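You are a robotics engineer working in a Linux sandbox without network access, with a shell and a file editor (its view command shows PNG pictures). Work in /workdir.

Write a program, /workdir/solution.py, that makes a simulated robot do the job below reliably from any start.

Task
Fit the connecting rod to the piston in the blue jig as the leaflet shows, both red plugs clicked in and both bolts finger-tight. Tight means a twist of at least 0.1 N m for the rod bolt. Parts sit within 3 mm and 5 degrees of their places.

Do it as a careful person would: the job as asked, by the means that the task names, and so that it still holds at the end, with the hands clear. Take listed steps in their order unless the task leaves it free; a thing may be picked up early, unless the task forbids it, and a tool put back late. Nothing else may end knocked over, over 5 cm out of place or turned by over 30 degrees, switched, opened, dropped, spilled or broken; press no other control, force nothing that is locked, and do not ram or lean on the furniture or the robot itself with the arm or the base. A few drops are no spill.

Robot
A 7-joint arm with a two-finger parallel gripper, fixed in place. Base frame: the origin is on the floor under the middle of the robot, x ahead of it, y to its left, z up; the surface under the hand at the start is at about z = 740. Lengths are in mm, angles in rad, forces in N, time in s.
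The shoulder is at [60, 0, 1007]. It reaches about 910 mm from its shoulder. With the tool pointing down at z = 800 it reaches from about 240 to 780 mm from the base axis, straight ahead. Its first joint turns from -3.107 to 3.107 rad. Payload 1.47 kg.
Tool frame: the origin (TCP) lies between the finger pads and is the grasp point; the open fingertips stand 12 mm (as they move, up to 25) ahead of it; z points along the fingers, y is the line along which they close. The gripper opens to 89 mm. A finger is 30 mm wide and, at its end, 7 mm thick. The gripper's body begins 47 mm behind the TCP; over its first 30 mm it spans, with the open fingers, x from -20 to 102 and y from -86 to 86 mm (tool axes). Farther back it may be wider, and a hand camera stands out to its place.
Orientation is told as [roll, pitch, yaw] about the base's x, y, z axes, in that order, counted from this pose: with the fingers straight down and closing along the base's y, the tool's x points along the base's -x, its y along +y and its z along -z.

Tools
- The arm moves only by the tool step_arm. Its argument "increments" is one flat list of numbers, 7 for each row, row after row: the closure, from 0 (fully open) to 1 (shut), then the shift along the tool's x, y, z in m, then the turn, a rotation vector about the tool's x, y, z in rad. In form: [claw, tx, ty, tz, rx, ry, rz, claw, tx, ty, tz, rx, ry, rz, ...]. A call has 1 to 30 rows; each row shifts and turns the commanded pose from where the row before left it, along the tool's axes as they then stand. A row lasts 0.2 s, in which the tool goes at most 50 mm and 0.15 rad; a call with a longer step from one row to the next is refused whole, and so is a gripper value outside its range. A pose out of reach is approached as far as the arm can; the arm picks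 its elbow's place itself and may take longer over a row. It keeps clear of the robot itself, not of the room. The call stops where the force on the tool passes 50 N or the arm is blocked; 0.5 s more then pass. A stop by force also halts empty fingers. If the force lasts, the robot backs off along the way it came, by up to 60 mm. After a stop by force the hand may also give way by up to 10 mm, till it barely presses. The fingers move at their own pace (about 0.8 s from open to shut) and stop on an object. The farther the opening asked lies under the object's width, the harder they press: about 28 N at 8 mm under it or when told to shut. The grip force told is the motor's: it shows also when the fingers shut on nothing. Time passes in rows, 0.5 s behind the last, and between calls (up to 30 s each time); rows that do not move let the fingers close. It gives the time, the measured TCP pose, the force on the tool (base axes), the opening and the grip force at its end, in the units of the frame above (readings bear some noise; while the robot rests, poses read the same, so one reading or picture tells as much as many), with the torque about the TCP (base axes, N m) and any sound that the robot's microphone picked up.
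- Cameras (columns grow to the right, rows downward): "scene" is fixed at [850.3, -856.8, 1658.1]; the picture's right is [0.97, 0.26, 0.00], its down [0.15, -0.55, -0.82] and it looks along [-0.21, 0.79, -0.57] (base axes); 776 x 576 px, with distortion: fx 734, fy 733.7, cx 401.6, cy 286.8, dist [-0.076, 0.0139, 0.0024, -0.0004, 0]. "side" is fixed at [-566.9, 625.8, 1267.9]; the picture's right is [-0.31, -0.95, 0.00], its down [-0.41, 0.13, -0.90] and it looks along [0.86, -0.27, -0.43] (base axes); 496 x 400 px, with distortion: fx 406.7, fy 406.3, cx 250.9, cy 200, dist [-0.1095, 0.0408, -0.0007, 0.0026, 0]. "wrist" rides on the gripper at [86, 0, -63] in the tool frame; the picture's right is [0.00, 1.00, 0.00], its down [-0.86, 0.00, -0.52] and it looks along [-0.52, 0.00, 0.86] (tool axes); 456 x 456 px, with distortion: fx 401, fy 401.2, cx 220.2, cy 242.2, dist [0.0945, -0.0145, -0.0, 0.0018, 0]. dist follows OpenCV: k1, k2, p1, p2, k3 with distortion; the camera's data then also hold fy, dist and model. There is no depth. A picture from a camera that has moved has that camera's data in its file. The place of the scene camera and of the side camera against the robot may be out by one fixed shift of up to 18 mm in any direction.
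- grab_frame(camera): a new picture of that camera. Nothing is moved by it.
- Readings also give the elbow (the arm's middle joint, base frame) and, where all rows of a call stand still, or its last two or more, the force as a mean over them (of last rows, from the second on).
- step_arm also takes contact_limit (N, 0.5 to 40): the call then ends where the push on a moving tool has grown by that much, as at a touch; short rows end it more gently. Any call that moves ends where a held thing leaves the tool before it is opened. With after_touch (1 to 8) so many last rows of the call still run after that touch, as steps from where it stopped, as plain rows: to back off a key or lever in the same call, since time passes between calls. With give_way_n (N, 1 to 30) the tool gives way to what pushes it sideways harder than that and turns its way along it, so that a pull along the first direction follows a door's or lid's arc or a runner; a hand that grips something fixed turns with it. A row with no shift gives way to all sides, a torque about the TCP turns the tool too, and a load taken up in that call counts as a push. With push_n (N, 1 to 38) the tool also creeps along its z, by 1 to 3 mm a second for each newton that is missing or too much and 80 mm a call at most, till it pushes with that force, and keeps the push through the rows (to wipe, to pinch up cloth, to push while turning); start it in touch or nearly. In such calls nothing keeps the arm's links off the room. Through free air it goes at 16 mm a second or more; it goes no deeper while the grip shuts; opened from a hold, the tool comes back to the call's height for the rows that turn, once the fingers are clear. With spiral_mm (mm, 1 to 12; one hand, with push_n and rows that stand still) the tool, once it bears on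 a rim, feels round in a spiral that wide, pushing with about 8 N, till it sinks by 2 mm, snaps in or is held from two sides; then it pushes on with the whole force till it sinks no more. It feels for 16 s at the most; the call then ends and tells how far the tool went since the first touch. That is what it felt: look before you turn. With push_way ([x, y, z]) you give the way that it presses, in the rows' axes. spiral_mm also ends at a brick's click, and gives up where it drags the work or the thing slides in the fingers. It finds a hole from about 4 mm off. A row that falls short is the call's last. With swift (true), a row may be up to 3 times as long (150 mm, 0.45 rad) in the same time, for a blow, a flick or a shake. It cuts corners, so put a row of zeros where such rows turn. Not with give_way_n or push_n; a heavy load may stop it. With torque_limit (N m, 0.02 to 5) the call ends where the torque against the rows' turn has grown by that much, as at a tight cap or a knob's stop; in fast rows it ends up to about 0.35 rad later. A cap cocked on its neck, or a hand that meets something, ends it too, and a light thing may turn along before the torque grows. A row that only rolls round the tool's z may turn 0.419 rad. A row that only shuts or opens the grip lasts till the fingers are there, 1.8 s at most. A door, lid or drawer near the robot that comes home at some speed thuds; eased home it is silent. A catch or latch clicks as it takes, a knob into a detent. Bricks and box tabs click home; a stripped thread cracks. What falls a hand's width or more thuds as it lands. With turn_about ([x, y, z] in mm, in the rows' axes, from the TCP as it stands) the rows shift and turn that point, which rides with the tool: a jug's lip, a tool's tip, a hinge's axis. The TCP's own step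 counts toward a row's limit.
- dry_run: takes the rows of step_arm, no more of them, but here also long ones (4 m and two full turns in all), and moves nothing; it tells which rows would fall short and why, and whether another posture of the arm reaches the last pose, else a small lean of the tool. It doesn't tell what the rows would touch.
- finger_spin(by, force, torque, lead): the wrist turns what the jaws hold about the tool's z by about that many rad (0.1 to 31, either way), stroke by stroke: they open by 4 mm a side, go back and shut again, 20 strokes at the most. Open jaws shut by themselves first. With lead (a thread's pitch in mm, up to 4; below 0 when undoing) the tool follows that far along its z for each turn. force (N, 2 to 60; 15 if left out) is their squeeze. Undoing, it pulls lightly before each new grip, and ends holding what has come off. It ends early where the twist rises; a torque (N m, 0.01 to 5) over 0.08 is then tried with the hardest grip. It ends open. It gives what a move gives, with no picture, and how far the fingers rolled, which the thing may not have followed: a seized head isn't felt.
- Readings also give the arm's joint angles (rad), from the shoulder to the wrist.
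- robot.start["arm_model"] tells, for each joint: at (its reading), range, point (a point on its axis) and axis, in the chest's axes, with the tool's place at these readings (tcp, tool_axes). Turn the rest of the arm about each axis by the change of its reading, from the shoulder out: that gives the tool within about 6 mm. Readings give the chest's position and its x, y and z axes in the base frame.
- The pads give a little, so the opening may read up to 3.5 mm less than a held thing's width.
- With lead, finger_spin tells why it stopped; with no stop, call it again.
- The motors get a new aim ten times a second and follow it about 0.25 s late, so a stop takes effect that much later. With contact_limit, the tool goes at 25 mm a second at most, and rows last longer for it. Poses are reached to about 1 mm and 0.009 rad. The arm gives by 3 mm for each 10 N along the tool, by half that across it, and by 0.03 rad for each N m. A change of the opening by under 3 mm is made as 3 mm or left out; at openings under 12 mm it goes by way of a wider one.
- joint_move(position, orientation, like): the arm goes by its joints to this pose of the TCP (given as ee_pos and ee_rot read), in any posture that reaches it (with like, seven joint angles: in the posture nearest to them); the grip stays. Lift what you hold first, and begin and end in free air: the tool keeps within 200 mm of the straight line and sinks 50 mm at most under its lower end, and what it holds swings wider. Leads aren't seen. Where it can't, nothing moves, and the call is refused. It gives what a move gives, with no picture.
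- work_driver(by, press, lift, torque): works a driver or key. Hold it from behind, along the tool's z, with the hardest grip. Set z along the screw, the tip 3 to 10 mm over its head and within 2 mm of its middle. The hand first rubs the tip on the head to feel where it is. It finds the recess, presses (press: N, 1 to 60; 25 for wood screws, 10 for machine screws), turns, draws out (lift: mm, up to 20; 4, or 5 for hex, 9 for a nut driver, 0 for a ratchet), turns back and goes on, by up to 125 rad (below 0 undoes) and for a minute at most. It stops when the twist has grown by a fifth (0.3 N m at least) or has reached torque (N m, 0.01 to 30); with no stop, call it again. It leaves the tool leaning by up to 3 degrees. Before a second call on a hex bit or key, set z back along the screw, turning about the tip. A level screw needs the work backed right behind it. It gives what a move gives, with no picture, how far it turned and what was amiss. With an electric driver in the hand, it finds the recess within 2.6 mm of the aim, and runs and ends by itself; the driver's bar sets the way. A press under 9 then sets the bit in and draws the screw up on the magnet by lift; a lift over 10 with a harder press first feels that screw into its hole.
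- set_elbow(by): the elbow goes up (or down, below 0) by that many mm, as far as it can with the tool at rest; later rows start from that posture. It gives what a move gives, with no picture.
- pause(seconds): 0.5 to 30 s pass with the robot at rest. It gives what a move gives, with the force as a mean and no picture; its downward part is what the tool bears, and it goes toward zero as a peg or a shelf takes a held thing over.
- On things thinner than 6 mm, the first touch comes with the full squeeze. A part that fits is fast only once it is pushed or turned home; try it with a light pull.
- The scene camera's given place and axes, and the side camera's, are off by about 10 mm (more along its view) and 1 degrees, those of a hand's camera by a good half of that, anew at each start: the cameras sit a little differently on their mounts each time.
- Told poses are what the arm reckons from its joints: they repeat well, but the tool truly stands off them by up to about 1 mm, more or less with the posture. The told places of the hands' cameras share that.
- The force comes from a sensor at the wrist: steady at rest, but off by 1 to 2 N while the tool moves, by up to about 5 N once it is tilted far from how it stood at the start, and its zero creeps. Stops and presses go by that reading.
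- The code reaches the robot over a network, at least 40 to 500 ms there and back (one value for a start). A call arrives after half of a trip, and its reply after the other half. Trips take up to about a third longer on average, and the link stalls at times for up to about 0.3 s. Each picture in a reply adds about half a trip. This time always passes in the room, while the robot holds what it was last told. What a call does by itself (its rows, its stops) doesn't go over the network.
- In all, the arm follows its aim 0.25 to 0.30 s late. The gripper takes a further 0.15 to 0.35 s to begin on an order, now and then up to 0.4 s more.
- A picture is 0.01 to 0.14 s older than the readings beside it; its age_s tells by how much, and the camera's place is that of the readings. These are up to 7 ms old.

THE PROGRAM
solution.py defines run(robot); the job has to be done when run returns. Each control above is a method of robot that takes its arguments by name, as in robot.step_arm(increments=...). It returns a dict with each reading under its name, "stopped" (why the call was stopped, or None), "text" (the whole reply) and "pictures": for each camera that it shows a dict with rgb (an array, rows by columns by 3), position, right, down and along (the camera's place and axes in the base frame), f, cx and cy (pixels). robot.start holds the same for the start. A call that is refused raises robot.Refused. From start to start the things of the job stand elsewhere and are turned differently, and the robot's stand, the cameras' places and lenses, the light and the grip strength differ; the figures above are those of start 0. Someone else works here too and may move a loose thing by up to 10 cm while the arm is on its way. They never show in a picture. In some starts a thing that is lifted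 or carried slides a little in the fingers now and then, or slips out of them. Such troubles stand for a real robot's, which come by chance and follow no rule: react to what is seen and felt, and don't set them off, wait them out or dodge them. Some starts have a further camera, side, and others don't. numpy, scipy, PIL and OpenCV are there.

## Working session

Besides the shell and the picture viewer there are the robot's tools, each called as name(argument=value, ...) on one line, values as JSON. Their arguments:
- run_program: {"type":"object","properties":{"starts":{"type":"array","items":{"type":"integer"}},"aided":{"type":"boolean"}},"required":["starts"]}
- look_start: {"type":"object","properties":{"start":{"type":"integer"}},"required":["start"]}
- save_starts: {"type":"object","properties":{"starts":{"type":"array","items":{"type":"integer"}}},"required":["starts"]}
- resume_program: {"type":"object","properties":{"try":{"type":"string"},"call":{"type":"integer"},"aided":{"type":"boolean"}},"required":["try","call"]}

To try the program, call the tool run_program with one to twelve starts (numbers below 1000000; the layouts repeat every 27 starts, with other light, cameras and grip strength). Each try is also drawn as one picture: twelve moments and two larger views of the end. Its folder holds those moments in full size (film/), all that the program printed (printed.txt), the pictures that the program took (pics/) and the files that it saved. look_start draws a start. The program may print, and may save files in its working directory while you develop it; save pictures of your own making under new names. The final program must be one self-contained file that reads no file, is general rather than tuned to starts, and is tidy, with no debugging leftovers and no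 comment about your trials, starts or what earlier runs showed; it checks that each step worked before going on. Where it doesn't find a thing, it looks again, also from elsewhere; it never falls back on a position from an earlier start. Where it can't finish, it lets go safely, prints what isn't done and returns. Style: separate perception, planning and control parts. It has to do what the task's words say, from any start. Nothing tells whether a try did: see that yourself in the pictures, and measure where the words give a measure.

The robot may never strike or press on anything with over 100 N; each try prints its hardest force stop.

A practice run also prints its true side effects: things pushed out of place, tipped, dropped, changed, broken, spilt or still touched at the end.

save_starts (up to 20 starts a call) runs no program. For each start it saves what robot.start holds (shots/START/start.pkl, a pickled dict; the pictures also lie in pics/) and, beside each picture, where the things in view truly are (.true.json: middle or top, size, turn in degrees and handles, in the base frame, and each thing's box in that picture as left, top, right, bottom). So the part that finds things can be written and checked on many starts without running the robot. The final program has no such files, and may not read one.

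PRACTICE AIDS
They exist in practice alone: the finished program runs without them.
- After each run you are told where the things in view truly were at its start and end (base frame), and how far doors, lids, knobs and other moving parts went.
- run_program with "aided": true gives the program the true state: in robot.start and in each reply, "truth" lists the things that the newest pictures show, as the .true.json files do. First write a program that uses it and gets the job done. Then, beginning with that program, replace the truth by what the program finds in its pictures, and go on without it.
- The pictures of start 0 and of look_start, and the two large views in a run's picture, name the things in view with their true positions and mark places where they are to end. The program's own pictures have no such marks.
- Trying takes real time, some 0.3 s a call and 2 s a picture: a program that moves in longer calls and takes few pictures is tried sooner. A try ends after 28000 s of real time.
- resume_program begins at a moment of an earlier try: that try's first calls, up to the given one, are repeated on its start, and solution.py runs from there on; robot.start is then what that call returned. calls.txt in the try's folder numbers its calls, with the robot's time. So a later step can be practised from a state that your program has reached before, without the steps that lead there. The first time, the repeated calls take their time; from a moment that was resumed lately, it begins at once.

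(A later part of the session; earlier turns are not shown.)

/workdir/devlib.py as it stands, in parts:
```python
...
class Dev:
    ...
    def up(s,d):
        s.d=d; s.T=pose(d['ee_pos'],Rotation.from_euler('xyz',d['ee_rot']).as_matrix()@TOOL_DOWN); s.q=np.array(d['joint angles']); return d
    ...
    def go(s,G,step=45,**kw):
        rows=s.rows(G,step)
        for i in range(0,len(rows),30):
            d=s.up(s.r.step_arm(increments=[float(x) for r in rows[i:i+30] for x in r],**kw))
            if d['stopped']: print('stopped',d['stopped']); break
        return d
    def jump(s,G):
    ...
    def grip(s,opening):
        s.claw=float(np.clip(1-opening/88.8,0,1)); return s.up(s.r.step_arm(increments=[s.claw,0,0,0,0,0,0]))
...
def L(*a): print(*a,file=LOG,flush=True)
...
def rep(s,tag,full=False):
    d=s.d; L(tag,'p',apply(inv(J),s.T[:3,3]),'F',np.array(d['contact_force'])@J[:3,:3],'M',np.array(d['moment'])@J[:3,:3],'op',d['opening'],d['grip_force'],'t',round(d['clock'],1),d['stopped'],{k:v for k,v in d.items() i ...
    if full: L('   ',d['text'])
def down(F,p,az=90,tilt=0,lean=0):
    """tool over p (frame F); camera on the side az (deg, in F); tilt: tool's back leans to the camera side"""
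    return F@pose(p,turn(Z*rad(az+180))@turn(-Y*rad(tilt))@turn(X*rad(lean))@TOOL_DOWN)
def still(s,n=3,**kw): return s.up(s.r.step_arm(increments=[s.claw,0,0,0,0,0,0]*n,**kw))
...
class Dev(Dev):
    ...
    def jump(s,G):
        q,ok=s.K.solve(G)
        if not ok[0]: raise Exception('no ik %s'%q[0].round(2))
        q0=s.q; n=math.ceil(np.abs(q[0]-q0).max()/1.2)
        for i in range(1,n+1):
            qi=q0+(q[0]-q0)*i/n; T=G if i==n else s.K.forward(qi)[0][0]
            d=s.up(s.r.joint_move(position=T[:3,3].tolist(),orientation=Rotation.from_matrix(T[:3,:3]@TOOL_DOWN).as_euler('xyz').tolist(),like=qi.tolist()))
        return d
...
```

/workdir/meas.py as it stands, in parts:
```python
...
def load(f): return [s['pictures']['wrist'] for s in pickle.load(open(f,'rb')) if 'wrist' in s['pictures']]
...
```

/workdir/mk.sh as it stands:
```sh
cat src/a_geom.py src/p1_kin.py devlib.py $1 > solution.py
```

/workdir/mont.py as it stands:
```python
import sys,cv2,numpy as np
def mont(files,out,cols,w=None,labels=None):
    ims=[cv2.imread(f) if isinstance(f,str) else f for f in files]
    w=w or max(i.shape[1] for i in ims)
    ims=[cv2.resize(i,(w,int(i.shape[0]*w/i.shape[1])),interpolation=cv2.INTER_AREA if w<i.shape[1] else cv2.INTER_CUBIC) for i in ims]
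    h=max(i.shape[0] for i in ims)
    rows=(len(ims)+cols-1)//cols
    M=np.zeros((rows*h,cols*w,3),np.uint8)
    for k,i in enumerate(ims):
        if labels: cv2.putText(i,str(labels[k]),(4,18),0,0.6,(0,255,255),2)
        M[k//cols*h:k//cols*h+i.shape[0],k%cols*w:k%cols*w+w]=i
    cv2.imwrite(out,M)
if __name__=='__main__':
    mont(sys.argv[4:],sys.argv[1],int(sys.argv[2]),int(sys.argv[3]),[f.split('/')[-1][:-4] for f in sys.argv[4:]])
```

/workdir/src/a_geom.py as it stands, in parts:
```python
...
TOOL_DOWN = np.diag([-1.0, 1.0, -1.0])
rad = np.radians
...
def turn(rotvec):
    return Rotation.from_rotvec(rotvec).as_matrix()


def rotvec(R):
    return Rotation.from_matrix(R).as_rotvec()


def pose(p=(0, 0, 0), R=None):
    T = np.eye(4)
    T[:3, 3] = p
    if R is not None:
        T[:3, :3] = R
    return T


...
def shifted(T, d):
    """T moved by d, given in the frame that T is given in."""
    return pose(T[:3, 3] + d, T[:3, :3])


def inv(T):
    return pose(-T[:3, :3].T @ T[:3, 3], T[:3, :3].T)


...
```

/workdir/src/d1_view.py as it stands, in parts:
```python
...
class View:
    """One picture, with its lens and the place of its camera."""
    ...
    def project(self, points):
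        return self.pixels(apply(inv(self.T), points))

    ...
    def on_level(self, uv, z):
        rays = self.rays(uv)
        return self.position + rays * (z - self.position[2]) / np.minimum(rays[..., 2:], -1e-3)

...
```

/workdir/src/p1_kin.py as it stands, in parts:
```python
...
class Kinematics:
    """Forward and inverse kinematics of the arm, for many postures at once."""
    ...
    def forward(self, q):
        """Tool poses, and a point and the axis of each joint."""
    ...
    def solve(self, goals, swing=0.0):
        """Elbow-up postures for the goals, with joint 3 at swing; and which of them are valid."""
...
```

run_program(starts=[4])

```text
start 4: the program crashed; ended at 2 s after 2 calls; force stops 0; side effects: none; picture: runs/010_start4/film.png
truly, at the start (base frame, mm): connecting rod middle [461.0, -188.0, 831.0], turned -99.0 degrees; rod bearing cap middle [390.0, -494.0, 757.0], turned -19.0 degrees; bare piston middle [486.0, -40.0, 790.0], turned -90.0 degrees; gudgeon pin middle [463.0, 96.0, 761.0], turned 112.0 degrees; bearing shell middle [348.0, -166.0, 753.0], turned -69.0 degrees; bearing shell middle [453.0, -405.0, 753.0], turned -68.0 degrees; yellow transit core middle [552.0, -481.0, 768.0], turned 63.0 degrees; dowel sleeve middle [549.0, 57.0, 748.0], turned -148.0 degrees; dowel sleeve middle [528.0, 104.0, 756.0], turned 123.0 degrees; red pin plug middle [447.0, 174.0, 767.0], turned 79.0 degrees; red pin plug middle [411.0, -304.0, 767.0], turned 81.0 degrees; rod bolt middle [609.0, 244.0, 747.0], turned 50.0 degrees; rod bolt middle [358.0, 25.0, 747.0], turned -61.0 degrees; orange rod stand middle [471.0, -189.0, 816.0], turned -99.0 degrees; narrow parts board middle [501.0, -310.0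, 753.0], turned -92.0 degrees; wide parts board middle [467.0, 175.0, 759.0], turned -94.0 degrees
truly, at the end (base frame, mm): connecting rod middle [461.0, -188.0, 831.0], turned -99.0 degrees; rod bearing cap middle [390.0, -494.0, 757.0], turned -19.0 degrees; bare piston middle [486.0, -40.0, 790.0], turned -90.0 degrees; gudgeon pin middle [463.0, 96.0, 761.0], turned 112.0 degrees; bearing shell middle [348.0, -166.0, 753.0], turned -69.0 degrees; bearing shell middle [453.0, -405.0, 753.0], turned -68.0 degrees; yellow transit core middle [552.0, -481.0, 768.0], turned 63.0 degrees; dowel sleeve middle [549.0, 57.0, 748.0], turned -148.0 degrees; dowel sleeve middle [528.0, 104.0, 756.0], turned 123.0 degrees; red pin plug middle [447.0, 174.0, 767.0], turned 79.0 degrees; red pin plug middle [411.0, -304.0, 767.0], turned 81.0 degrees; rod bolt middle [609.0, 244.0, 747.0], turned 50.0 degrees; rod bolt middle [358.0, 25.0, 747.0], turned -61.0 degrees; orange rod stand middle [471.0, -189.0, 816.0], turned -99.0 degrees
Traceback (most recent call last):
  File "solution.py", line 248, in run
    s.jump(down(J,[0,-130,300]));
    ~~~~~~^^^^^^^^^^^^^^^^^^^^^^
  File "solution.py", line 238, in jump
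    d=s.up(s.r.joint_move(position=T[:3,3].tolist(),orientation=Rotation.from_matrix(T[:3,:3]@TOOL_DOWN).as_euler('xyz').tolist(),like=qi.tolist()))
           ~~~~~~~~~~~~~~^^^^^^^^^^^^^^^^^^^^^^^^^^^^^^^^^^^^^^^^^^^^^^^^^^^^^^^^^^^^^^^^^^^^^^^^^^^^^^^^^^^^^^^^^^^^^^^^^^^^^^^^^^^^^^^^^^^^^^^^^^
Refused: it found no way there; nothing moved
```

```bash
cd /workdir && cat > t1.py <<'E'
exec(''.join(open('src/%s.py'%n).read() for n in ('a_geom','p1_kin')))
import pickle
np.set_printoptions(precision=2,suppress=True,linewidth=170)
for i in range(27):
    d=pickle.load(open(f'shots/{i}/start.pkl','rb')); print(i,np.array(d['joint angles']),np.round(d['ee_pos']),np.round(d['ee_rot'],2),np.round(d['elbow']), np.round(d['chest position']))
d=pickle.load(open(f'shots/4/start.pkl','rb')); K=Kinematics(d); print(K.low,K.high)
J=pose([484.76,-39.05,740.8],turn(-Z*np.pi/2))
G=J@pose([0,-130,300],turn(Z*rad(270))@TOOL_DOWN); q,ok=K.solve(G); q0=np.array(d['joint angles'])
for s in np.linspace(0,1,13):
    qi=q0+s*(q[0]-q0); T,p,a=K.forward(qi); print(qi,T[0,:3,3].round(),T[0,:3,2],p[0,3].round())
E
python3 t1.py; cat runs/010_start4/calls.txt
```

```text
0 [ 1.35 -0.07  0.02  1.57  0.    1.64 -1.77] [ 148.  436. 1157.] [0. 0. 0.] [  66.   32. 1303.] [  -0.   -0. 1007.]
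1 [ 0.37  0.07  0.19  1.41 -0.01  1.67 -2.58] [ 471.  253. 1159.] [0. 0. 0.] [ 123.   35. 1296.] [   0.    0. 1007.]
2 [-0.81 -0.19  0.01  1.94  0.    1.4   2.35] [ 358. -300. 1074.] [0. 0. 0.] [  58.    3. 1305.] [  -0.    0. 1007.]
3 [-0.56 -0.04 -0.09  1.63 -0.    1.55  2.5 ] [ 426. -279. 1126.] [0. 0. 0.] [  91.  -25. 1302.] [   0.   -0. 1007.]
4 [-1.66 -0.81  0.89  1.99  0.61  1.7   2.28] [ 417.  -95. 1094.] [ 0. -0. -0.] [ 117.  184. 1234.] [  -0.   -0. 1007.]
5 [ 1.21 -0.63 -0.59  2.17 -0.34  1.51 -2.41] [ 371.  125. 1076.] [0. 0. 0.] [  40. -138. 1270.] [  -0.   -0. 1007.]
6 [ 1.53 -0.63 -0.83  1.87 -0.45  1.71 -2.41] [ 416.  103. 1135.] [0. 0. 0.] [  93. -144. 1265.] [  -0.   -0. 1007.]
7 [ 0.99  0.1   0.01  1.46  0.    1.58 -2.15] [ 334.  417. 1129.] [ 0. -0.  0.] [ 105.   68. 1293.] [  -0.   -0. 1007.]
8 [-0.69 -0.3   0.4   1.79  0.12  1.63  2.84] [ 440.  -69. 1150.] [0. 0. 0.] [  42.   42. 1301.] [  -0.   -0. 1007.]
9 [ 1.68 -0.17  0.01  1.92  0.    1.4  -1.45] [   8.  425. 1074.] [0. 0. 0.] [  59.    1. 1305.] [  -0.    0. 1007.]
10 [-0.61 -0.44  0.03  1.97  0.01  1.61  2.56] [ 344. -184. 1138.] [ 0.  0. -0.] [  -3.   46. 1294.] [   0.    0. 1007.]
11 [-1.62 -0.76  0.98  1.91  0.61  1.69  2.43] [ 450.  -55. 1096.] [0. 0. 0.] [ 112.  178. 1240.] [   0.    0. 1007.]
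12 [ 1.26 -0.33  0.02  1.89  0.01  1.57 -1.87] [ 165.  358. 1133.] [-0.  0.  0.] [  45.  -42. 1301.] [  -0.   -0. 1007.]
13 [ 1.16 -0.54 -0.48  2.04 -0.24  1.59 -2.42] [ 362.  151. 1119.] [0. 0. 0.] [  38. -112. 1282.] [   0.    0. 1007.]
14 [ 1.12 -0.4  -0.44  1.88 -0.17  1.63 -2.44] [ 374.  183. 1144.] [0. 0. 0.] [  49.  -73. 1295.] [  -0.   -0. 1007.]
15 [-1.01 -0.02 -0.    1.67  0.    1.49  2.13] [ 308. -398. 1105.] [ 0. -0.  0.] [  84.  -39. 1301.] [   0.   -0. 1007.]
16 [ 1.27 -0.72 -0.9   1.81 -0.56  1.79 -2.76] [ 433.  -66. 1140.] [0. 0. 0.] [  50. -174. 1248.] [   0.    0. 1007.]
17 [-0.61 -0.43  0.03  1.92  0.01  1.65  2.56] [ 343. -183. 1152.] [ 0. -0. -0.] [  -0.   44. 1295.] [  -0.    0. 1007.]
18 [ 1.66 -0.35 -0.97  1.73 -0.29  1.61 -2.43] [ 439.  186. 1135.] [ 0. -0. -0.] [ 110.  -68. 1292.] [  -0.   -0. 1007.]
19 [ 1.4  -0.93 -0.79  2.2  -0.61  1.67 -2.36] [ 383.   41. 1062.] [0. 0. 0.] [  60. -216. 1212.] [  -0.    0. 1007.]
20 [ 1.05 -0.41  0.01  2.01  0.    1.54 -2.09] [ 234.  305. 1118.] [0. 0. 0.] [  25.  -60. 1296.] [  -0.    0. 1007.]
21 [-0.95 -0.2  -0.01  1.83 -0.    1.51  2.18] [ 297. -343. 1116.] [-0. -0. -0.] [  56.    5. 1305.] [   0.    0. 1007.]
22 [ 0.77 -0.37  0.    1.89  0.    1.62 -2.37] [ 315.  248. 1148.] [0. 0. 0.] [  18.  -40. 1299.] [   0.   -0. 1007.]
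23 [-0.98 -0.2  -0.    1.71  0.    1.63  2.16] [ 286. -339. 1155.] [0. 0. 0.] [  56.    5. 1305.] [   0.    0. 1007.]
24 [ 1.65 -0.37 -0.94  1.71 -0.3   1.65 -2.42] [ 432.  181. 1146.] [ 0. -0. -0.] [ 108.  -73. 1291.] [   0.   -0. 1007.]
25 [ 0.46  0.02  0.08  1.65 -0.    1.47 -2.6 ] [ 474.  246. 1096.] [0. 0. 0.] [ 109.   29. 1299.] [   0.   -0. 1007.]
26 [ 0.9   0.07  0.02  1.59 -0.    1.49 -2.23] [ 362.  393. 1097.] [-0.  0.  0.] [ 104.   57. 1296.] [  -0.    0. 1007.]
[-3.05 -2.02 -3.05 -0.05 -3.05 -1.66 -3.05] [3.05 2.06 3.05 3.16 3.05 3.11 3.05]
[-1.66 -0.81  0.89  1.99  0.61  1.7   2.28] [ 417.  -95. 1094.] [ 0.  0. -1.] [ 117.  184. 1234.]
[-1.53 -0.79  0.82  2.03  0.56  1.67  2.08] [ 407.  -86. 1103.] [ 0.02 -0.02 -1.  ] [  91.  184. 1239.]
[-1.4  -0.78  0.74  2.06  0.51  1.65  1.88] [ 397.  -78. 1109.] [ 0.04 -0.03 -1.  ] [  65.  181. 1243.]
[-1.28 -0.76  0.67  2.09  0.45  1.62  1.68] [ 387.  -72. 1113.] [ 0.05 -0.03 -1.  ] [  41.  174. 1248.]
[-1.15 -0.75  0.6   2.12  0.4   1.59  1.48] [ 379.  -68. 1114.] [ 0.06 -0.03 -1.  ] [  18.  164. 1252.]
[-1.02 -0.73  0.52  2.16  0.35  1.57  1.28] [ 371.  -65. 1113.] [ 0.07 -0.03 -1.  ] [  -2.  152. 1256.]
[-0.89 -0.72  0.45  2.19  0.3   1.54  1.08] [ 365.  -62. 1109.] [ 0.07 -0.03 -1.  ] [ -21.  136. 1259.]
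[-0.77 -0.7   0.37  2.22  0.25  1.51  0.87] [ 361.  -60. 1102.] [ 0.07 -0.02 -1.  ] [ -36.  119. 1263.]
[-0.64 -0.69  0.3   2.25  0.2   1.49  0.67] [ 358.  -57. 1094.] [ 0.06 -0.01 -1.  ] [ -49.  100. 1266.]
[-0.51 -0.67  0.22  2.29  0.15  1.46  0.47] [ 356.  -54. 1083.] [ 0.05 -0.01 -1.  ] [ -58.   80. 1268.]
[-0.39 -0.66  0.15  2.32  0.1   1.44  0.27] [ 355.  -50. 1071.] [ 0.04 -0.   -1.  ] [ -65.   59. 1271.]
[-0.26 -0.64  0.07  2.35  0.05  1.41  0.07] [ 355.  -45. 1057.] [ 0.02  0.   -1.  ] [ -68.   38. 1273.]
[-0.13 -0.63  0.    2.39  0.    1.38 -0.13] [ 355.  -39. 1041.] [ 0. -0. -1.] [ -68.   17. 1275.]
1 1.8 s joint_move
```

```bash
cd /workdir && cat > e7.py <<'E'
def run(robot):
    s=Dev(robot)
    def tryit(tag,G,like=True):
        q,ok=s.K.solve(G)
        if not ok[0]: L(tag,'noik',q[0]); return
        try:
            t=s.d['clock']
            s.up(robot.joint_move(position=G[:3,3].tolist(),orientation=Rotation.from_matrix(G[:3,:3]@TOOL_DOWN).as_euler('xyz').tolist(),**(dict(like=q[0].tolist()) if like else {})))
            L(tag,'ok',q[0],np.abs(s.q-q[0]).max().round(2),round(s.d['clock']-t,1))
        except robot.Refused as e: L(tag,'REFUSED',q[0],e)
    H=down(J,[0,0,330],az=80)
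    for tag,G in [('a',down(J,[0,-130,300])),('b',down(J,[0,-130,300],az=80)),('c',down(J,[0,-100,300])),('d',down(J,[0,-60,300])),('e',down(J,[0,0,300])),
       ('f',down(J,[0,-130,400])),('g',down(J,[0,-130,200])),('h',down(J,[0,-130,300],az=0)),('i',down(J,[0,-130,300],az=180)),('j',down(J,[0,-180,200])),('k',down(J,[-150,-130,300])),('l',down(J,[150,-130,300])),('m',down(J,[0,-130,300],tilt=-15)),('n',down(J,[0,-130,300],tilt=15))]:
        tryit('home',H); tryit(tag,G)
    tryit('nolike',down(J,[0,-130,300]),False); L(s.q)
E
sh mk.sh e7.py; python3 -c "
import cv2
from mont import mont
mont(['shots/4/pics/000_scene.png','shots/11/pics/000_scene.png'],'v/a.png',2)"
```

```text
(no output)
```

run_program(starts=[4])

```text
start 4: the program ran to its end; ended at 54 s after 29 calls; force stops 0; side effects: none; picture: runs/011_start4/film.png
truly, at the start (base frame, mm): connecting rod middle [461.0, -188.0, 831.0], turned -99.0 degrees; rod bearing cap middle [390.0, -494.0, 757.0], turned -19.0 degrees; bare piston middle [486.0, -40.0, 790.0], turned -90.0 degrees; gudgeon pin middle [463.0, 96.0, 761.0], turned 112.0 degrees; bearing shell middle [348.0, -166.0, 753.0], turned -69.0 degrees; bearing shell middle [453.0, -405.0, 753.0], turned -68.0 degrees; yellow transit core middle [552.0, -481.0, 768.0], turned 63.0 degrees; dowel sleeve middle [549.0, 57.0, 748.0], turned -148.0 degrees; dowel sleeve middle [528.0, 104.0, 756.0], turned 123.0 degrees; red pin plug middle [447.0, 174.0, 767.0], turned 79.0 degrees; red pin plug middle [411.0, -304.0, 767.0], turned 81.0 degrees; rod bolt middle [609.0, 244.0, 747.0], turned 50.0 degrees; rod bolt middle [358.0, 25.0, 747.0], turned -61.0 degrees; orange rod stand middle [471.0, -189.0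, 816.0], turned -99.0 degrees; narrow parts board middle [501.0, -310.0, 753.0], turned -92.0 degrees; wide parts board middle [467.0, 175.0, 759.0], turned -94.0 degrees
truly, at the end (base frame, mm): connecting rod middle [461.0, -188.0, 831.0], turned -99.0 degrees; rod bearing cap middle [390.0, -494.0, 757.0], turned -19.0 degrees; bare piston middle [486.0, -40.0, 790.0], turned -90.0 degrees; gudgeon pin middle [463.0, 96.0, 761.0], turned 112.0 degrees; bearing shell middle [348.0, -166.0, 753.0], turned -69.0 degrees; bearing shell middle [453.0, -405.0, 753.0], turned -68.0 degrees; yellow transit core middle [552.0, -481.0, 768.0], turned 63.0 degrees; dowel sleeve middle [549.0, 57.0, 748.0], turned -148.0 degrees; dowel sleeve middle [528.0, 104.0, 756.0], turned 123.0 degrees; red pin plug middle [447.0, 174.0, 767.0], turned 79.0 degrees; red pin plug middle [411.0, -304.0, 767.0], turned 81.0 degrees; rod bolt middle [609.0, 244.0, 747.0], turned 50.0 degrees; rod bolt middle [358.0, 25.0, 747.0], turned -61.0 degrees; orange rod stand middle [471.0, -189.0, 816.0], turned -99.0 degrees; wide parts board middle [467.0, 175.0, 759.0], turned -94.0 degrees; narrow parts board middle [501.0, -310.0, 753.0], turned -92.0 degrees
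```

```bash
cd /workdir && cat runs/011_start4/log.txt
```

```text
home ok [-0.09 -0.18  0.    1.94  0.    1.38  0.08] 0.02 3.3
a ok [-0.13 -0.63  0.    2.39  0.    1.38 -0.13] 0.01 1.5
home ok [-0.09 -0.18  0.    1.94  0.    1.38  0.08] 0.05 1.6
b ok [-0.13 -0.63  0.    2.39  0.    1.38  0.04] 0.02 1.4
home ok [-0.09 -0.18  0.    1.94  0.    1.38  0.08] 0.04 1.7
c ok [-0.12 -0.52  0.    2.31  0.    1.35 -0.12] 0.0 1.4
home ok [-0.09 -0.18  0.    1.94  0.    1.38  0.08] 0.04 1.5
d ok [-0.11 -0.38  0.    2.21  0.    1.32 -0.11] 0.01 1.2
home ok [-0.09 -0.18  0.    1.94  0.    1.38  0.08] 0.04 1.3
e ok [-0.09 -0.18  0.    2.02  0.    1.3  -0.09] 0.03 1.2
home ok [-0.09 -0.18  0.    1.94  0.    1.38  0.08] 0.04 1.1
f ok [-0.13 -0.57  0.    2.06  0.    1.65 -0.13] 0.01 1.5
home ok [-0.09 -0.18  0.    1.94  0.    1.38  0.08] 0.04 1.4
g ok [-0.13 -0.58  0.    2.64  0.    1.08 -0.13] 0.01 1.7
home ok [-0.09 -0.18  0.    1.94  0.    1.38  0.08] 0.04 1.8
h ok [-0.13 -0.63  0.    2.39  0.    1.38  1.44] 0.02 2.4
home ok [-0.09 -0.18  0.    1.94  0.    1.38  0.08] 0.01 2.5
i ok [-0.13 -0.63  0.    2.39  0.    1.38 -1.7 ] 0.01 2.9
home ok [-0.09 -0.18  0.    1.94  0.    1.38  0.08] 0.01 3.0
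j ok [-0.16 -0.8   0.    2.77  0.    1.17 -0.16] 0.01 1.9
home ok [-0.09 -0.18  0.    1.94  0.    1.38  0.08] 0.02 1.9
k ok [ 0.36 -0.56  0.    2.34  0.    1.36  0.36] 0.0 1.5
home ok [-0.09 -0.18  0.    1.94  0.    1.38  0.08] 0.02 2.2
l ok [-0.57 -0.44  0.    2.25  0.    1.33 -0.57] 0.03 1.8
home ok [-0.09 -0.18  0.    1.94  0.    1.38  0.08] 0.01 2.5
m ok [-0.16 -0.87  0.    2.6   0.05  1.16 -0.17] 0.01 1.7
home ok [-0.09 -0.18  0.    1.94  0.    1.38  0.08] 0.01 2.6
n ok [-0.11 -0.39  0.    2.18 -0.03  1.61 -0.11] 0.02 2.0
nolike ok [-0.13 -0.63  0.    2.39  0.    1.38 -0.13] 0.04 1.4
[-0.09 -0.63 -0.03  2.39 -0.02  1.38 -0.11]
```

```bash
cd /workdir && python3 -c "
from mont import mont
mont(['shots/%d/pics/000_scene.png'%i for i in (4,11,5,16,19,3)],'v/a.png',3,600)
import pickle,numpy as np
for i in range(27):
    d=pickle.load(open(f'shots/{i}/start.pkl','rb')); print(i,np.round(d['pictures']['scene']['position']),end='; ')
"
```

```text
0 [ 850. -857. 1658.]; 1 [  77. -492. 1284.]; 2 [ -79.  869. 1977.]; 3 [ 664.  841. 1446.]; 4 [ 474. 1105. 1865.]; 5 [  77.  496. 1282.]; 6 [ 408. -484. 1433.]; 7 [ 238. -482. 1440.]; 8 [-1.000e+00  6.460e+02  1.745e+03]; 9 [  59.  503. 1429.]; 10 [ 390.  481. 1436.]; 11 [-352.  686. 2112.]; 12 [-794.  513. 1830.]; 13 [-554.  365. 1625.]; 14 [ 545. -469. 1596.]; 15 [  74. -491. 1280.]; 16 [  70. -480. 1293.]; 17 [ 234.  480. 1439.]; 18 [-994.  751. 1827.]; 19 [-173.  409. 1538.]; 20 [ 228.  499. 1429.]; 21 [ 500. 1049. 2208.]; 22 [ 816. -307. 2098.]; 23 [ 439.  519. 1689.]; 24 [-104.  670. 1694.]; 25 [  61.  495. 1430.]; 26 [-743.  593. 1544.]; 
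```

View /workdir/v/a.png

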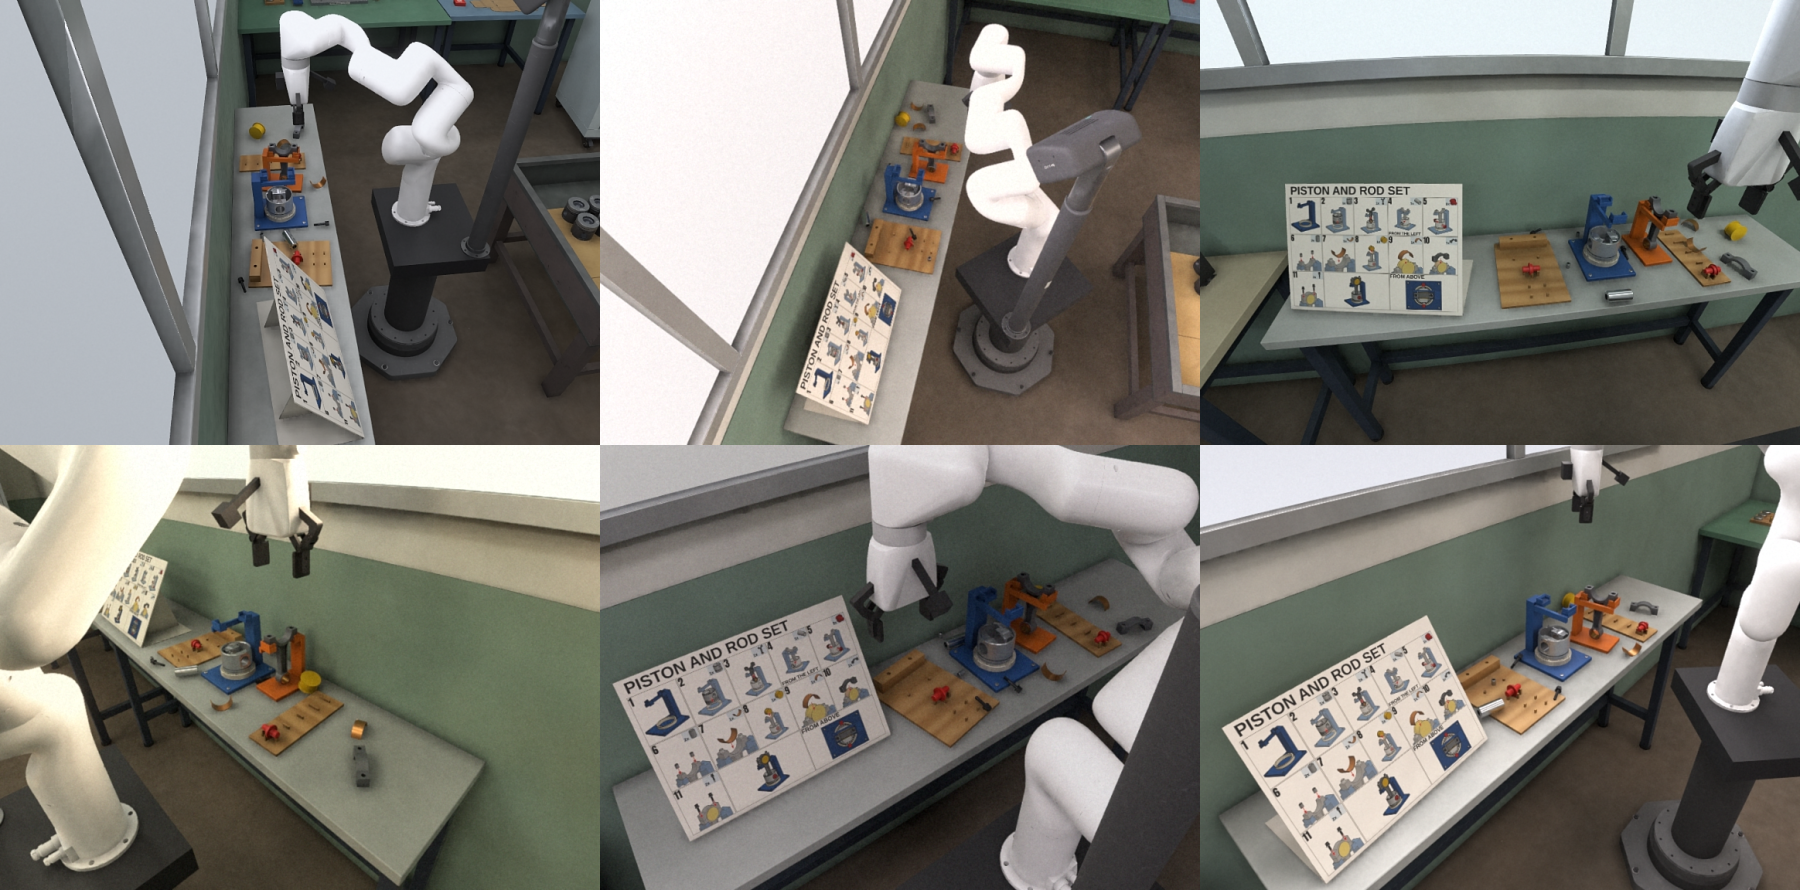

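```bash
cd /workdir && cat > t2.py <<'E'
exec(open('fitdims.py').read())
k=776/600
def V(i): return View(pickle.load(open(f'shots/{i}/start.pkl','rb'))['pictures']['scene'])
v=V(4); print(v.on_level(np.array([[475,247],[412,208]])*k,740))
w=V(11); print(w.on_level(np.array([[1012-600,327],[1025-600,262]])*k,740))
ims=[]
for i in (4,11,19,12,13,18,21,26):
    v=V(i); im=v.rgb[...,::-1].copy()
    for z in range(740,1700,50):
        p=v.project(np.array([-150,170,z])); cv2.circle(im,tuple(int(x) for x in p),3 if z%200!=140 else 5,(0,0,255),-1)
    ims.append(im)
mont(ims,'v/a.png',4,450)
E
python3 t2.py
```

```text
[[-100.62  192.01  740.  ]
 [  56.65   11.65  740.  ]]
[[-120.57  182.65  740.  ]
 [  37.31    8.7   740.  ]]
```

View /workdir/v/a.png

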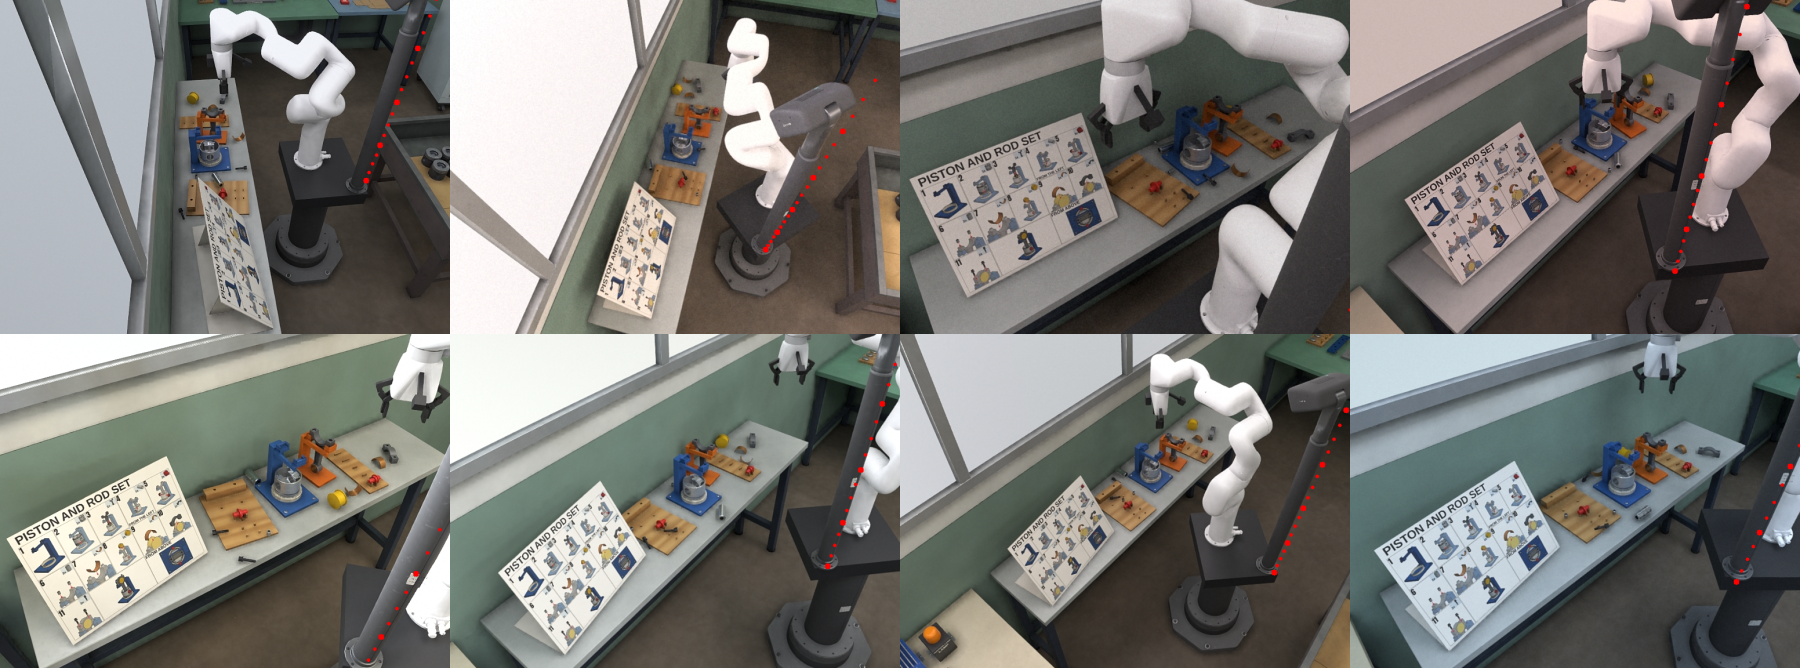

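```bash
cd /workdir
sed -i 's/    s.jump(down(J,\[0,-130,300\])); /    s.jump(down(J,[0,0,330])); s.jump(down(J,[0,-130,300]))/' e6.py && sh mk.sh e6.py
```

```text
(no output)
```

run_program(starts=[4])

```text
start 4: the program ran to its end; ended at 117 s after 75 calls; force stops 6, the hardest at 63 N; side effects: rod pin is still touched; picture: runs/012_start4/film.png
truly, at the start (base frame, mm): connecting rod middle [461.0, -188.0, 831.0], turned -99.0 degrees; rod bearing cap middle [390.0, -494.0, 757.0], turned -19.0 degrees; bare piston middle [486.0, -40.0, 790.0], turned -90.0 degrees; gudgeon pin middle [463.0, 96.0, 761.0], turned 112.0 degrees; bearing shell middle [348.0, -166.0, 753.0], turned -69.0 degrees; bearing shell middle [453.0, -405.0, 753.0], turned -68.0 degrees; yellow transit core middle [552.0, -481.0, 768.0], turned 63.0 degrees; dowel sleeve middle [549.0, 57.0, 748.0], turned -148.0 degrees; dowel sleeve middle [528.0, 104.0, 756.0], turned 123.0 degrees; red pin plug middle [447.0, 174.0, 767.0], turned 79.0 degrees; red pin plug middle [411.0, -304.0, 767.0], turned 81.0 degrees; rod bolt middle [609.0, 244.0, 747.0], turned 50.0 degrees; rod bolt middle [358.0, 25.0, 747.0], turned -61.0 degrees; orange rod stand middle [471.0, -189.0, 816.0], turned -99.0 degrees; narrow parts board middle [501.0, -310.0, 753.0], turned -92.0 degrees; wide parts board middle [467.0, 175.0, 759.0], turned -94.0 degrees
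truly, at the end (base frame, mm): connecting rod middle [486.0, -40.0, 859.0], turned -89.0 degrees; rod bearing cap middle [390.0, -494.0, 757.0], turned -19.0 degrees; bare piston middle [486.0, -40.0, 790.0], turned -89.0 degrees; gudgeon pin middle [485.0, -8.0, 801.0], turned 90.0 degrees; bearing shell middle [348.0, -166.0, 753.0], turned -69.0 degrees; bearing shell middle [453.0, -405.0, 753.0], turned -68.0 degrees; yellow transit core middle [552.0, -481.0, 768.0], turned 63.0 degrees; dowel sleeve middle [549.0, 57.0, 748.0], turned -148.0 degrees; dowel sleeve middle [529.0, 105.0, 756.0], turned 123.0 degrees; red pin plug middle [448.0, 174.0, 767.0], turned 79.0 degrees; red pin plug middle [411.0, -304.0, 767.0], turned 81.0 degrees; rod bolt middle [609.0, 244.0, 747.0], turned 50.0 degrees; rod bolt middle [358.0, 25.0, 747.0], turned -61.0 degrees; wide parts board middle [468.0, 175.0, 759.0], turned -94.0 degrees; orange rod stand middle [471.0, -189.0, 816.0], turned -99.0 degrees; narrow parts board middle [501.0, -310.0, 753.0], turned -92.0 degrees
stopped stopped in row 6: the force on the tool passed its limit at 50 N (the readings are from after the stop); the commanded pose is now the measured one
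stopped stopped in row 5: the force on the tool changed by as much as was asked; the commanded pose now lies on the row's line, as far along as the tool got
stopped stopped in row 2: the force on the tool passed its limit at 50 N (the readings are from after the stop); the commanded pose is now the measured one
stopped stopped in row 4: the force on the tool changed by as much as was asked; the commanded pose now lies on the row's line, as far along as the tool got
stopped stopped in row 2: the force on the tool passed its limit at 55 N (the readings are from after the stop); the commanded pose is now the measured one
stopped stopped in row 4: the force on the tool changed by as much as was asked; the commanded pose now lies on the row's line, as far along as the tool got
stopped stopped in row 2: the force on the tool passed its limit at 55 N (the readings are from after the stop); the commanded pose is now the measured one
stopped stopped in row 4: the force on the tool changed by as much as was asked; the commanded pose now lies on the row's line, as far along as the tool got
stopped stopped in row 2: the force on the tool passed its limit at 54 N (the readings are from after the stop); the commanded pose is now the measured one
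stopped stopped in row 4: the force on the tool changed by as much as was asked; the commanded pose now lies on the row's line, as far along as the tool got
stopped stopped in row 2: the force on the tool passed its limit at 63 N (the readings are from after the stop); the commanded pose is now the measured one
stopped stopped in row 4: the force on the tool changed by as much as was asked; the commanded pose now lies on the row's line, as far along as the tool got
stopped stopped in row 23: the force on the tool changed by as much as was asked; the commanded pose now lies on the row's line, as far along as the tool got
```

```bash
cd /workdir && cut -c1-170 runs/012_start4/log.txt
```

```text
touch 0 p [   1.15 -123.56  102.4 ] F [0.2 0.6 0.7] M [0.01 0.05 0.  ] op 0.0 0.1 t 11.9 stopped in row 5: the force on the tool changed by as much as was asked; the comm
  still p [   2.25 -123.76  102.2 ] F [0.1 0.7 2. ] M [0.08 0.05 0.01] op 0.0 0.0 t 13.3 None {'mean force': [0.64, 0.03, 0.56], 'stops so far': '1, the hardest at 50 N'}
touch 12 p [   2.75 -106.86   88.6 ] F [-0.1  0.   0.8] M [0.05 0.01 0.  ] op 11.9 0.0 t 18.4 stopped in row 4: the force on the tool changed by as much as was asked; the
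  still p [   2.75 -106.96   88.6 ] F [ 0.1 -0.3  0.8] M [0.02 0.03 0.  ] op 11.9 0.1 t 19.8 None {'mean force': [-0.27, -0.04, 0.61], 'stops so far': '2, the hardest at 
touch 24 p [   2.15 -100.76   84.2 ] F [-0.4 -0.7  1.1] M [ 0.11 -0.05 -0.01] op 24.0 0.0 t 24.8 stopped in row 4: the force on the tool changed by as much as was asked; 
  still p [   2.15 -100.56   84.3 ] F [-0.1 -0.1  0.9] M [ 0.05 -0.    0.01] op 24.0 0.0 t 26.2 None {'mean force': [-0.09, 0.16, 0.97], 'stops so far': '3, the hardest a
touch 40 p [  1.45 -98.96  83.7 ] F [-0.2  0.4  0.6] M [-0.01 -0.02  0.  ] op 40.0 0.1 t 31.3 stopped in row 4: the force on the tool changed by as much as was asked; the
  still p [  1.45 -98.86  83.6 ] F [-0.3  0.1  0.5] M [ 0.01 -0.03 -0.01] op 40.0 0.1 t 32.7 None {'mean force': [0.12, 0.28, 0.64], 'stops so far': '4, the hardest at 55
touch 60 p [  2.85 -98.56  83.2 ] F [-0.1  0.   0.7] M [ 0.03 -0.    0.  ] op 59.9 0.0 t 37.7 stopped in row 4: the force on the tool changed by as much as was asked; the
  still p [  2.95 -98.26  83.4 ] F [-0.2  0.3  0.5] M [-0.01 -0.02  0.  ] op 59.9 0.0 t 39.1 None {'mean force': [0.07, 0.2, 0.56], 'stops so far': '5, the hardest at 55 
touch 88 p [  2.65 -97.66  82.6 ] F [ 0.1 -0.4  1.4] M [0.1  0.03 0.01] op 88.0 0.1 t 44.4 stopped in row 4: the force on the tool changed by as much as was asked; the co
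  still p [  2.75 -97.66  82.9 ] F [-0.4  0.   0.8] M [ 0.03 -0.03  0.  ] op 88.0 0.1 t 45.7 None {'mean force': [-0.12, 0.2, 0.78], 'stops so far': '6, the hardest at 63
   fine 3 [1.08 0.01]
at rod p [146.95 -25.06 158.9 ] F [ 0.2 -0.5  0.4] M [0.08 0.04 0.  ] op 39.7 0.1 t 60.8 None {'stops so far': '6, the hardest at 63 N'}
   fine 3 [0.79 0.  ]
in p [  0.15   0.14 187.  ] F [ 1.  -0.3 -2.2] M [-0.01  0.02  0.03] op 24.0 28.2 t 83.1 stopped in row 23: the force on the tool changed by as much as was asked; the com
at pin p [-162.35  -33.96   35.9 ] F [ 0.3 -0.1  1. ] M [0.01 0.09 0.02] op 42.9 0.0 t 96.3 None {'stops so far': '6, the hardest at 63 N'}
gripped p [-162.65  -34.06   36.3 ] F [-0.4 -0.7  1.3] M [ 0.02 -0.    0.  ] op 26.7 27.4 t 97.9 None {'mean force': [-0.39, 0.02, 1.19], 'stops so far': '6, the hardest 
lift p [-162.05  -34.46   75.5 ] F [-0.3  0.  -1.2] M [-0.03  0.05  0.  ] op 26.7 27.8 t 100.8 None {'mean force': [0.08, 0.09, -1.04], 'stops so far': '6, the hardest at
   fine 3 [0.82 0.01]
pin in p [-61.75   0.14  76.2 ] F [-0.2  0.7 -2. ] M [-0.01  0.21  0.02] op 26.7 27.8 t 115.2 None {'stops so far': '6, the hardest at 63 N'}
still p [-61.75   0.14  76.2 ] F [ 0.4  0.6 -2. ] M [-0.03  0.2   0.01] op 26.7 27.2 t 116.5 None {'mean force': [0.8, -0.28, -2.13], 'stops so far': '6, the hardest at 6
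[-31.96   0.54  61.07]
```

```bash
cd /workdir && cat > e8.py <<'E'
def run(robot):
    s=Dev(robot)
    s.jump(down(J,[0,0,330])); s.jump(down(J,[420,0,250]))
    C=s.T.copy(); R=C[:3,:3].copy(); P0=s.T.copy()
    def st(d,n=1,rv=(0,0,0),**kw):
        nonlocal C
        s.up(robot.step_arm(increments=[0,*map(float,np.array(d)/1000),*map(float,rv)]*n,**kw))
        for i in range(n): C=C@pose(d,turn(rv))
        E=inv(C)@s.T; L(d,n,'cmd',(inv(P0)@C)[:3,3],'err',E[:3,3],(rotvec(E[:3,:3])*1000).round(0),'q',s.q)
    for ax in (X,Y,Z):
        for d in (0,.5,.5,.5,.5,.5,2,0,-.5,-.5,-.5,-.5,-.5,-2,10,-10): st(ax*d)
    for d in (10,-10): st(X*d,3);st(X*0,5); st(Y*d,3); st(Z*d,3)
    for op in (0,24,40,60,88):
        s.grip(op); s.go(down(J,[420,0,35]),step=20,contact_limit=10)
        s.go(down(J,[420,0,5]),step=1.,contact_limit=3); rep(s,'touch %d'%op); still(s); rep(s,'  still')
        s.go(shifted(s.T,Z*12))
E
sed -i "s/if d\['stopped'\]: print('stopped',d\['stopped'\]); break/if d['stopped']: break/; s/round(d\['clock'\],1),d\['stopped'\],{k:v for k,v in d.items() if k not in(/round(d['clock'],1),(d['stopped'] or '')[:70],{k:v for k,v in d.items() if not k.startswith('stop') and k not in(/" devlib.py; sh mk.sh e8.py
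```

```text
(no output)
```

run_program(starts=[4])

```text
start 4: the program ran to its end; ended at 119 s after 84 calls; force stops 0; side effects: none; picture: runs/013_start4/film.png
truly, at the start (base frame, mm): connecting rod middle [461.0, -188.0, 831.0], turned -99.0 degrees; rod bearing cap middle [390.0, -494.0, 757.0], turned -19.0 degrees; bare piston middle [486.0, -40.0, 790.0], turned -90.0 degrees; gudgeon pin middle [463.0, 96.0, 761.0], turned 112.0 degrees; bearing shell middle [348.0, -166.0, 753.0], turned -69.0 degrees; bearing shell middle [453.0, -405.0, 753.0], turned -68.0 degrees; yellow transit core middle [552.0, -481.0, 768.0], turned 63.0 degrees; dowel sleeve middle [549.0, 57.0, 748.0], turned -148.0 degrees; dowel sleeve middle [528.0, 104.0, 756.0], turned 123.0 degrees; red pin plug middle [447.0, 174.0, 767.0], turned 79.0 degrees; red pin plug middle [411.0, -304.0, 767.0], turned 81.0 degrees; rod bolt middle [609.0, 244.0, 747.0], turned 50.0 degrees; rod bolt middle [358.0, 25.0, 747.0], turned -61.0 degrees; orange rod stand middle [471.0, -189.0, 816.0], turned -99.0 degrees; narrow parts board middle [501.0, -310.0, 753.0], turned -92.0 degrees; wide parts board middle [467.0, 175.0, 759.0], turned -94.0 degrees
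truly, at the end (base frame, mm):
```

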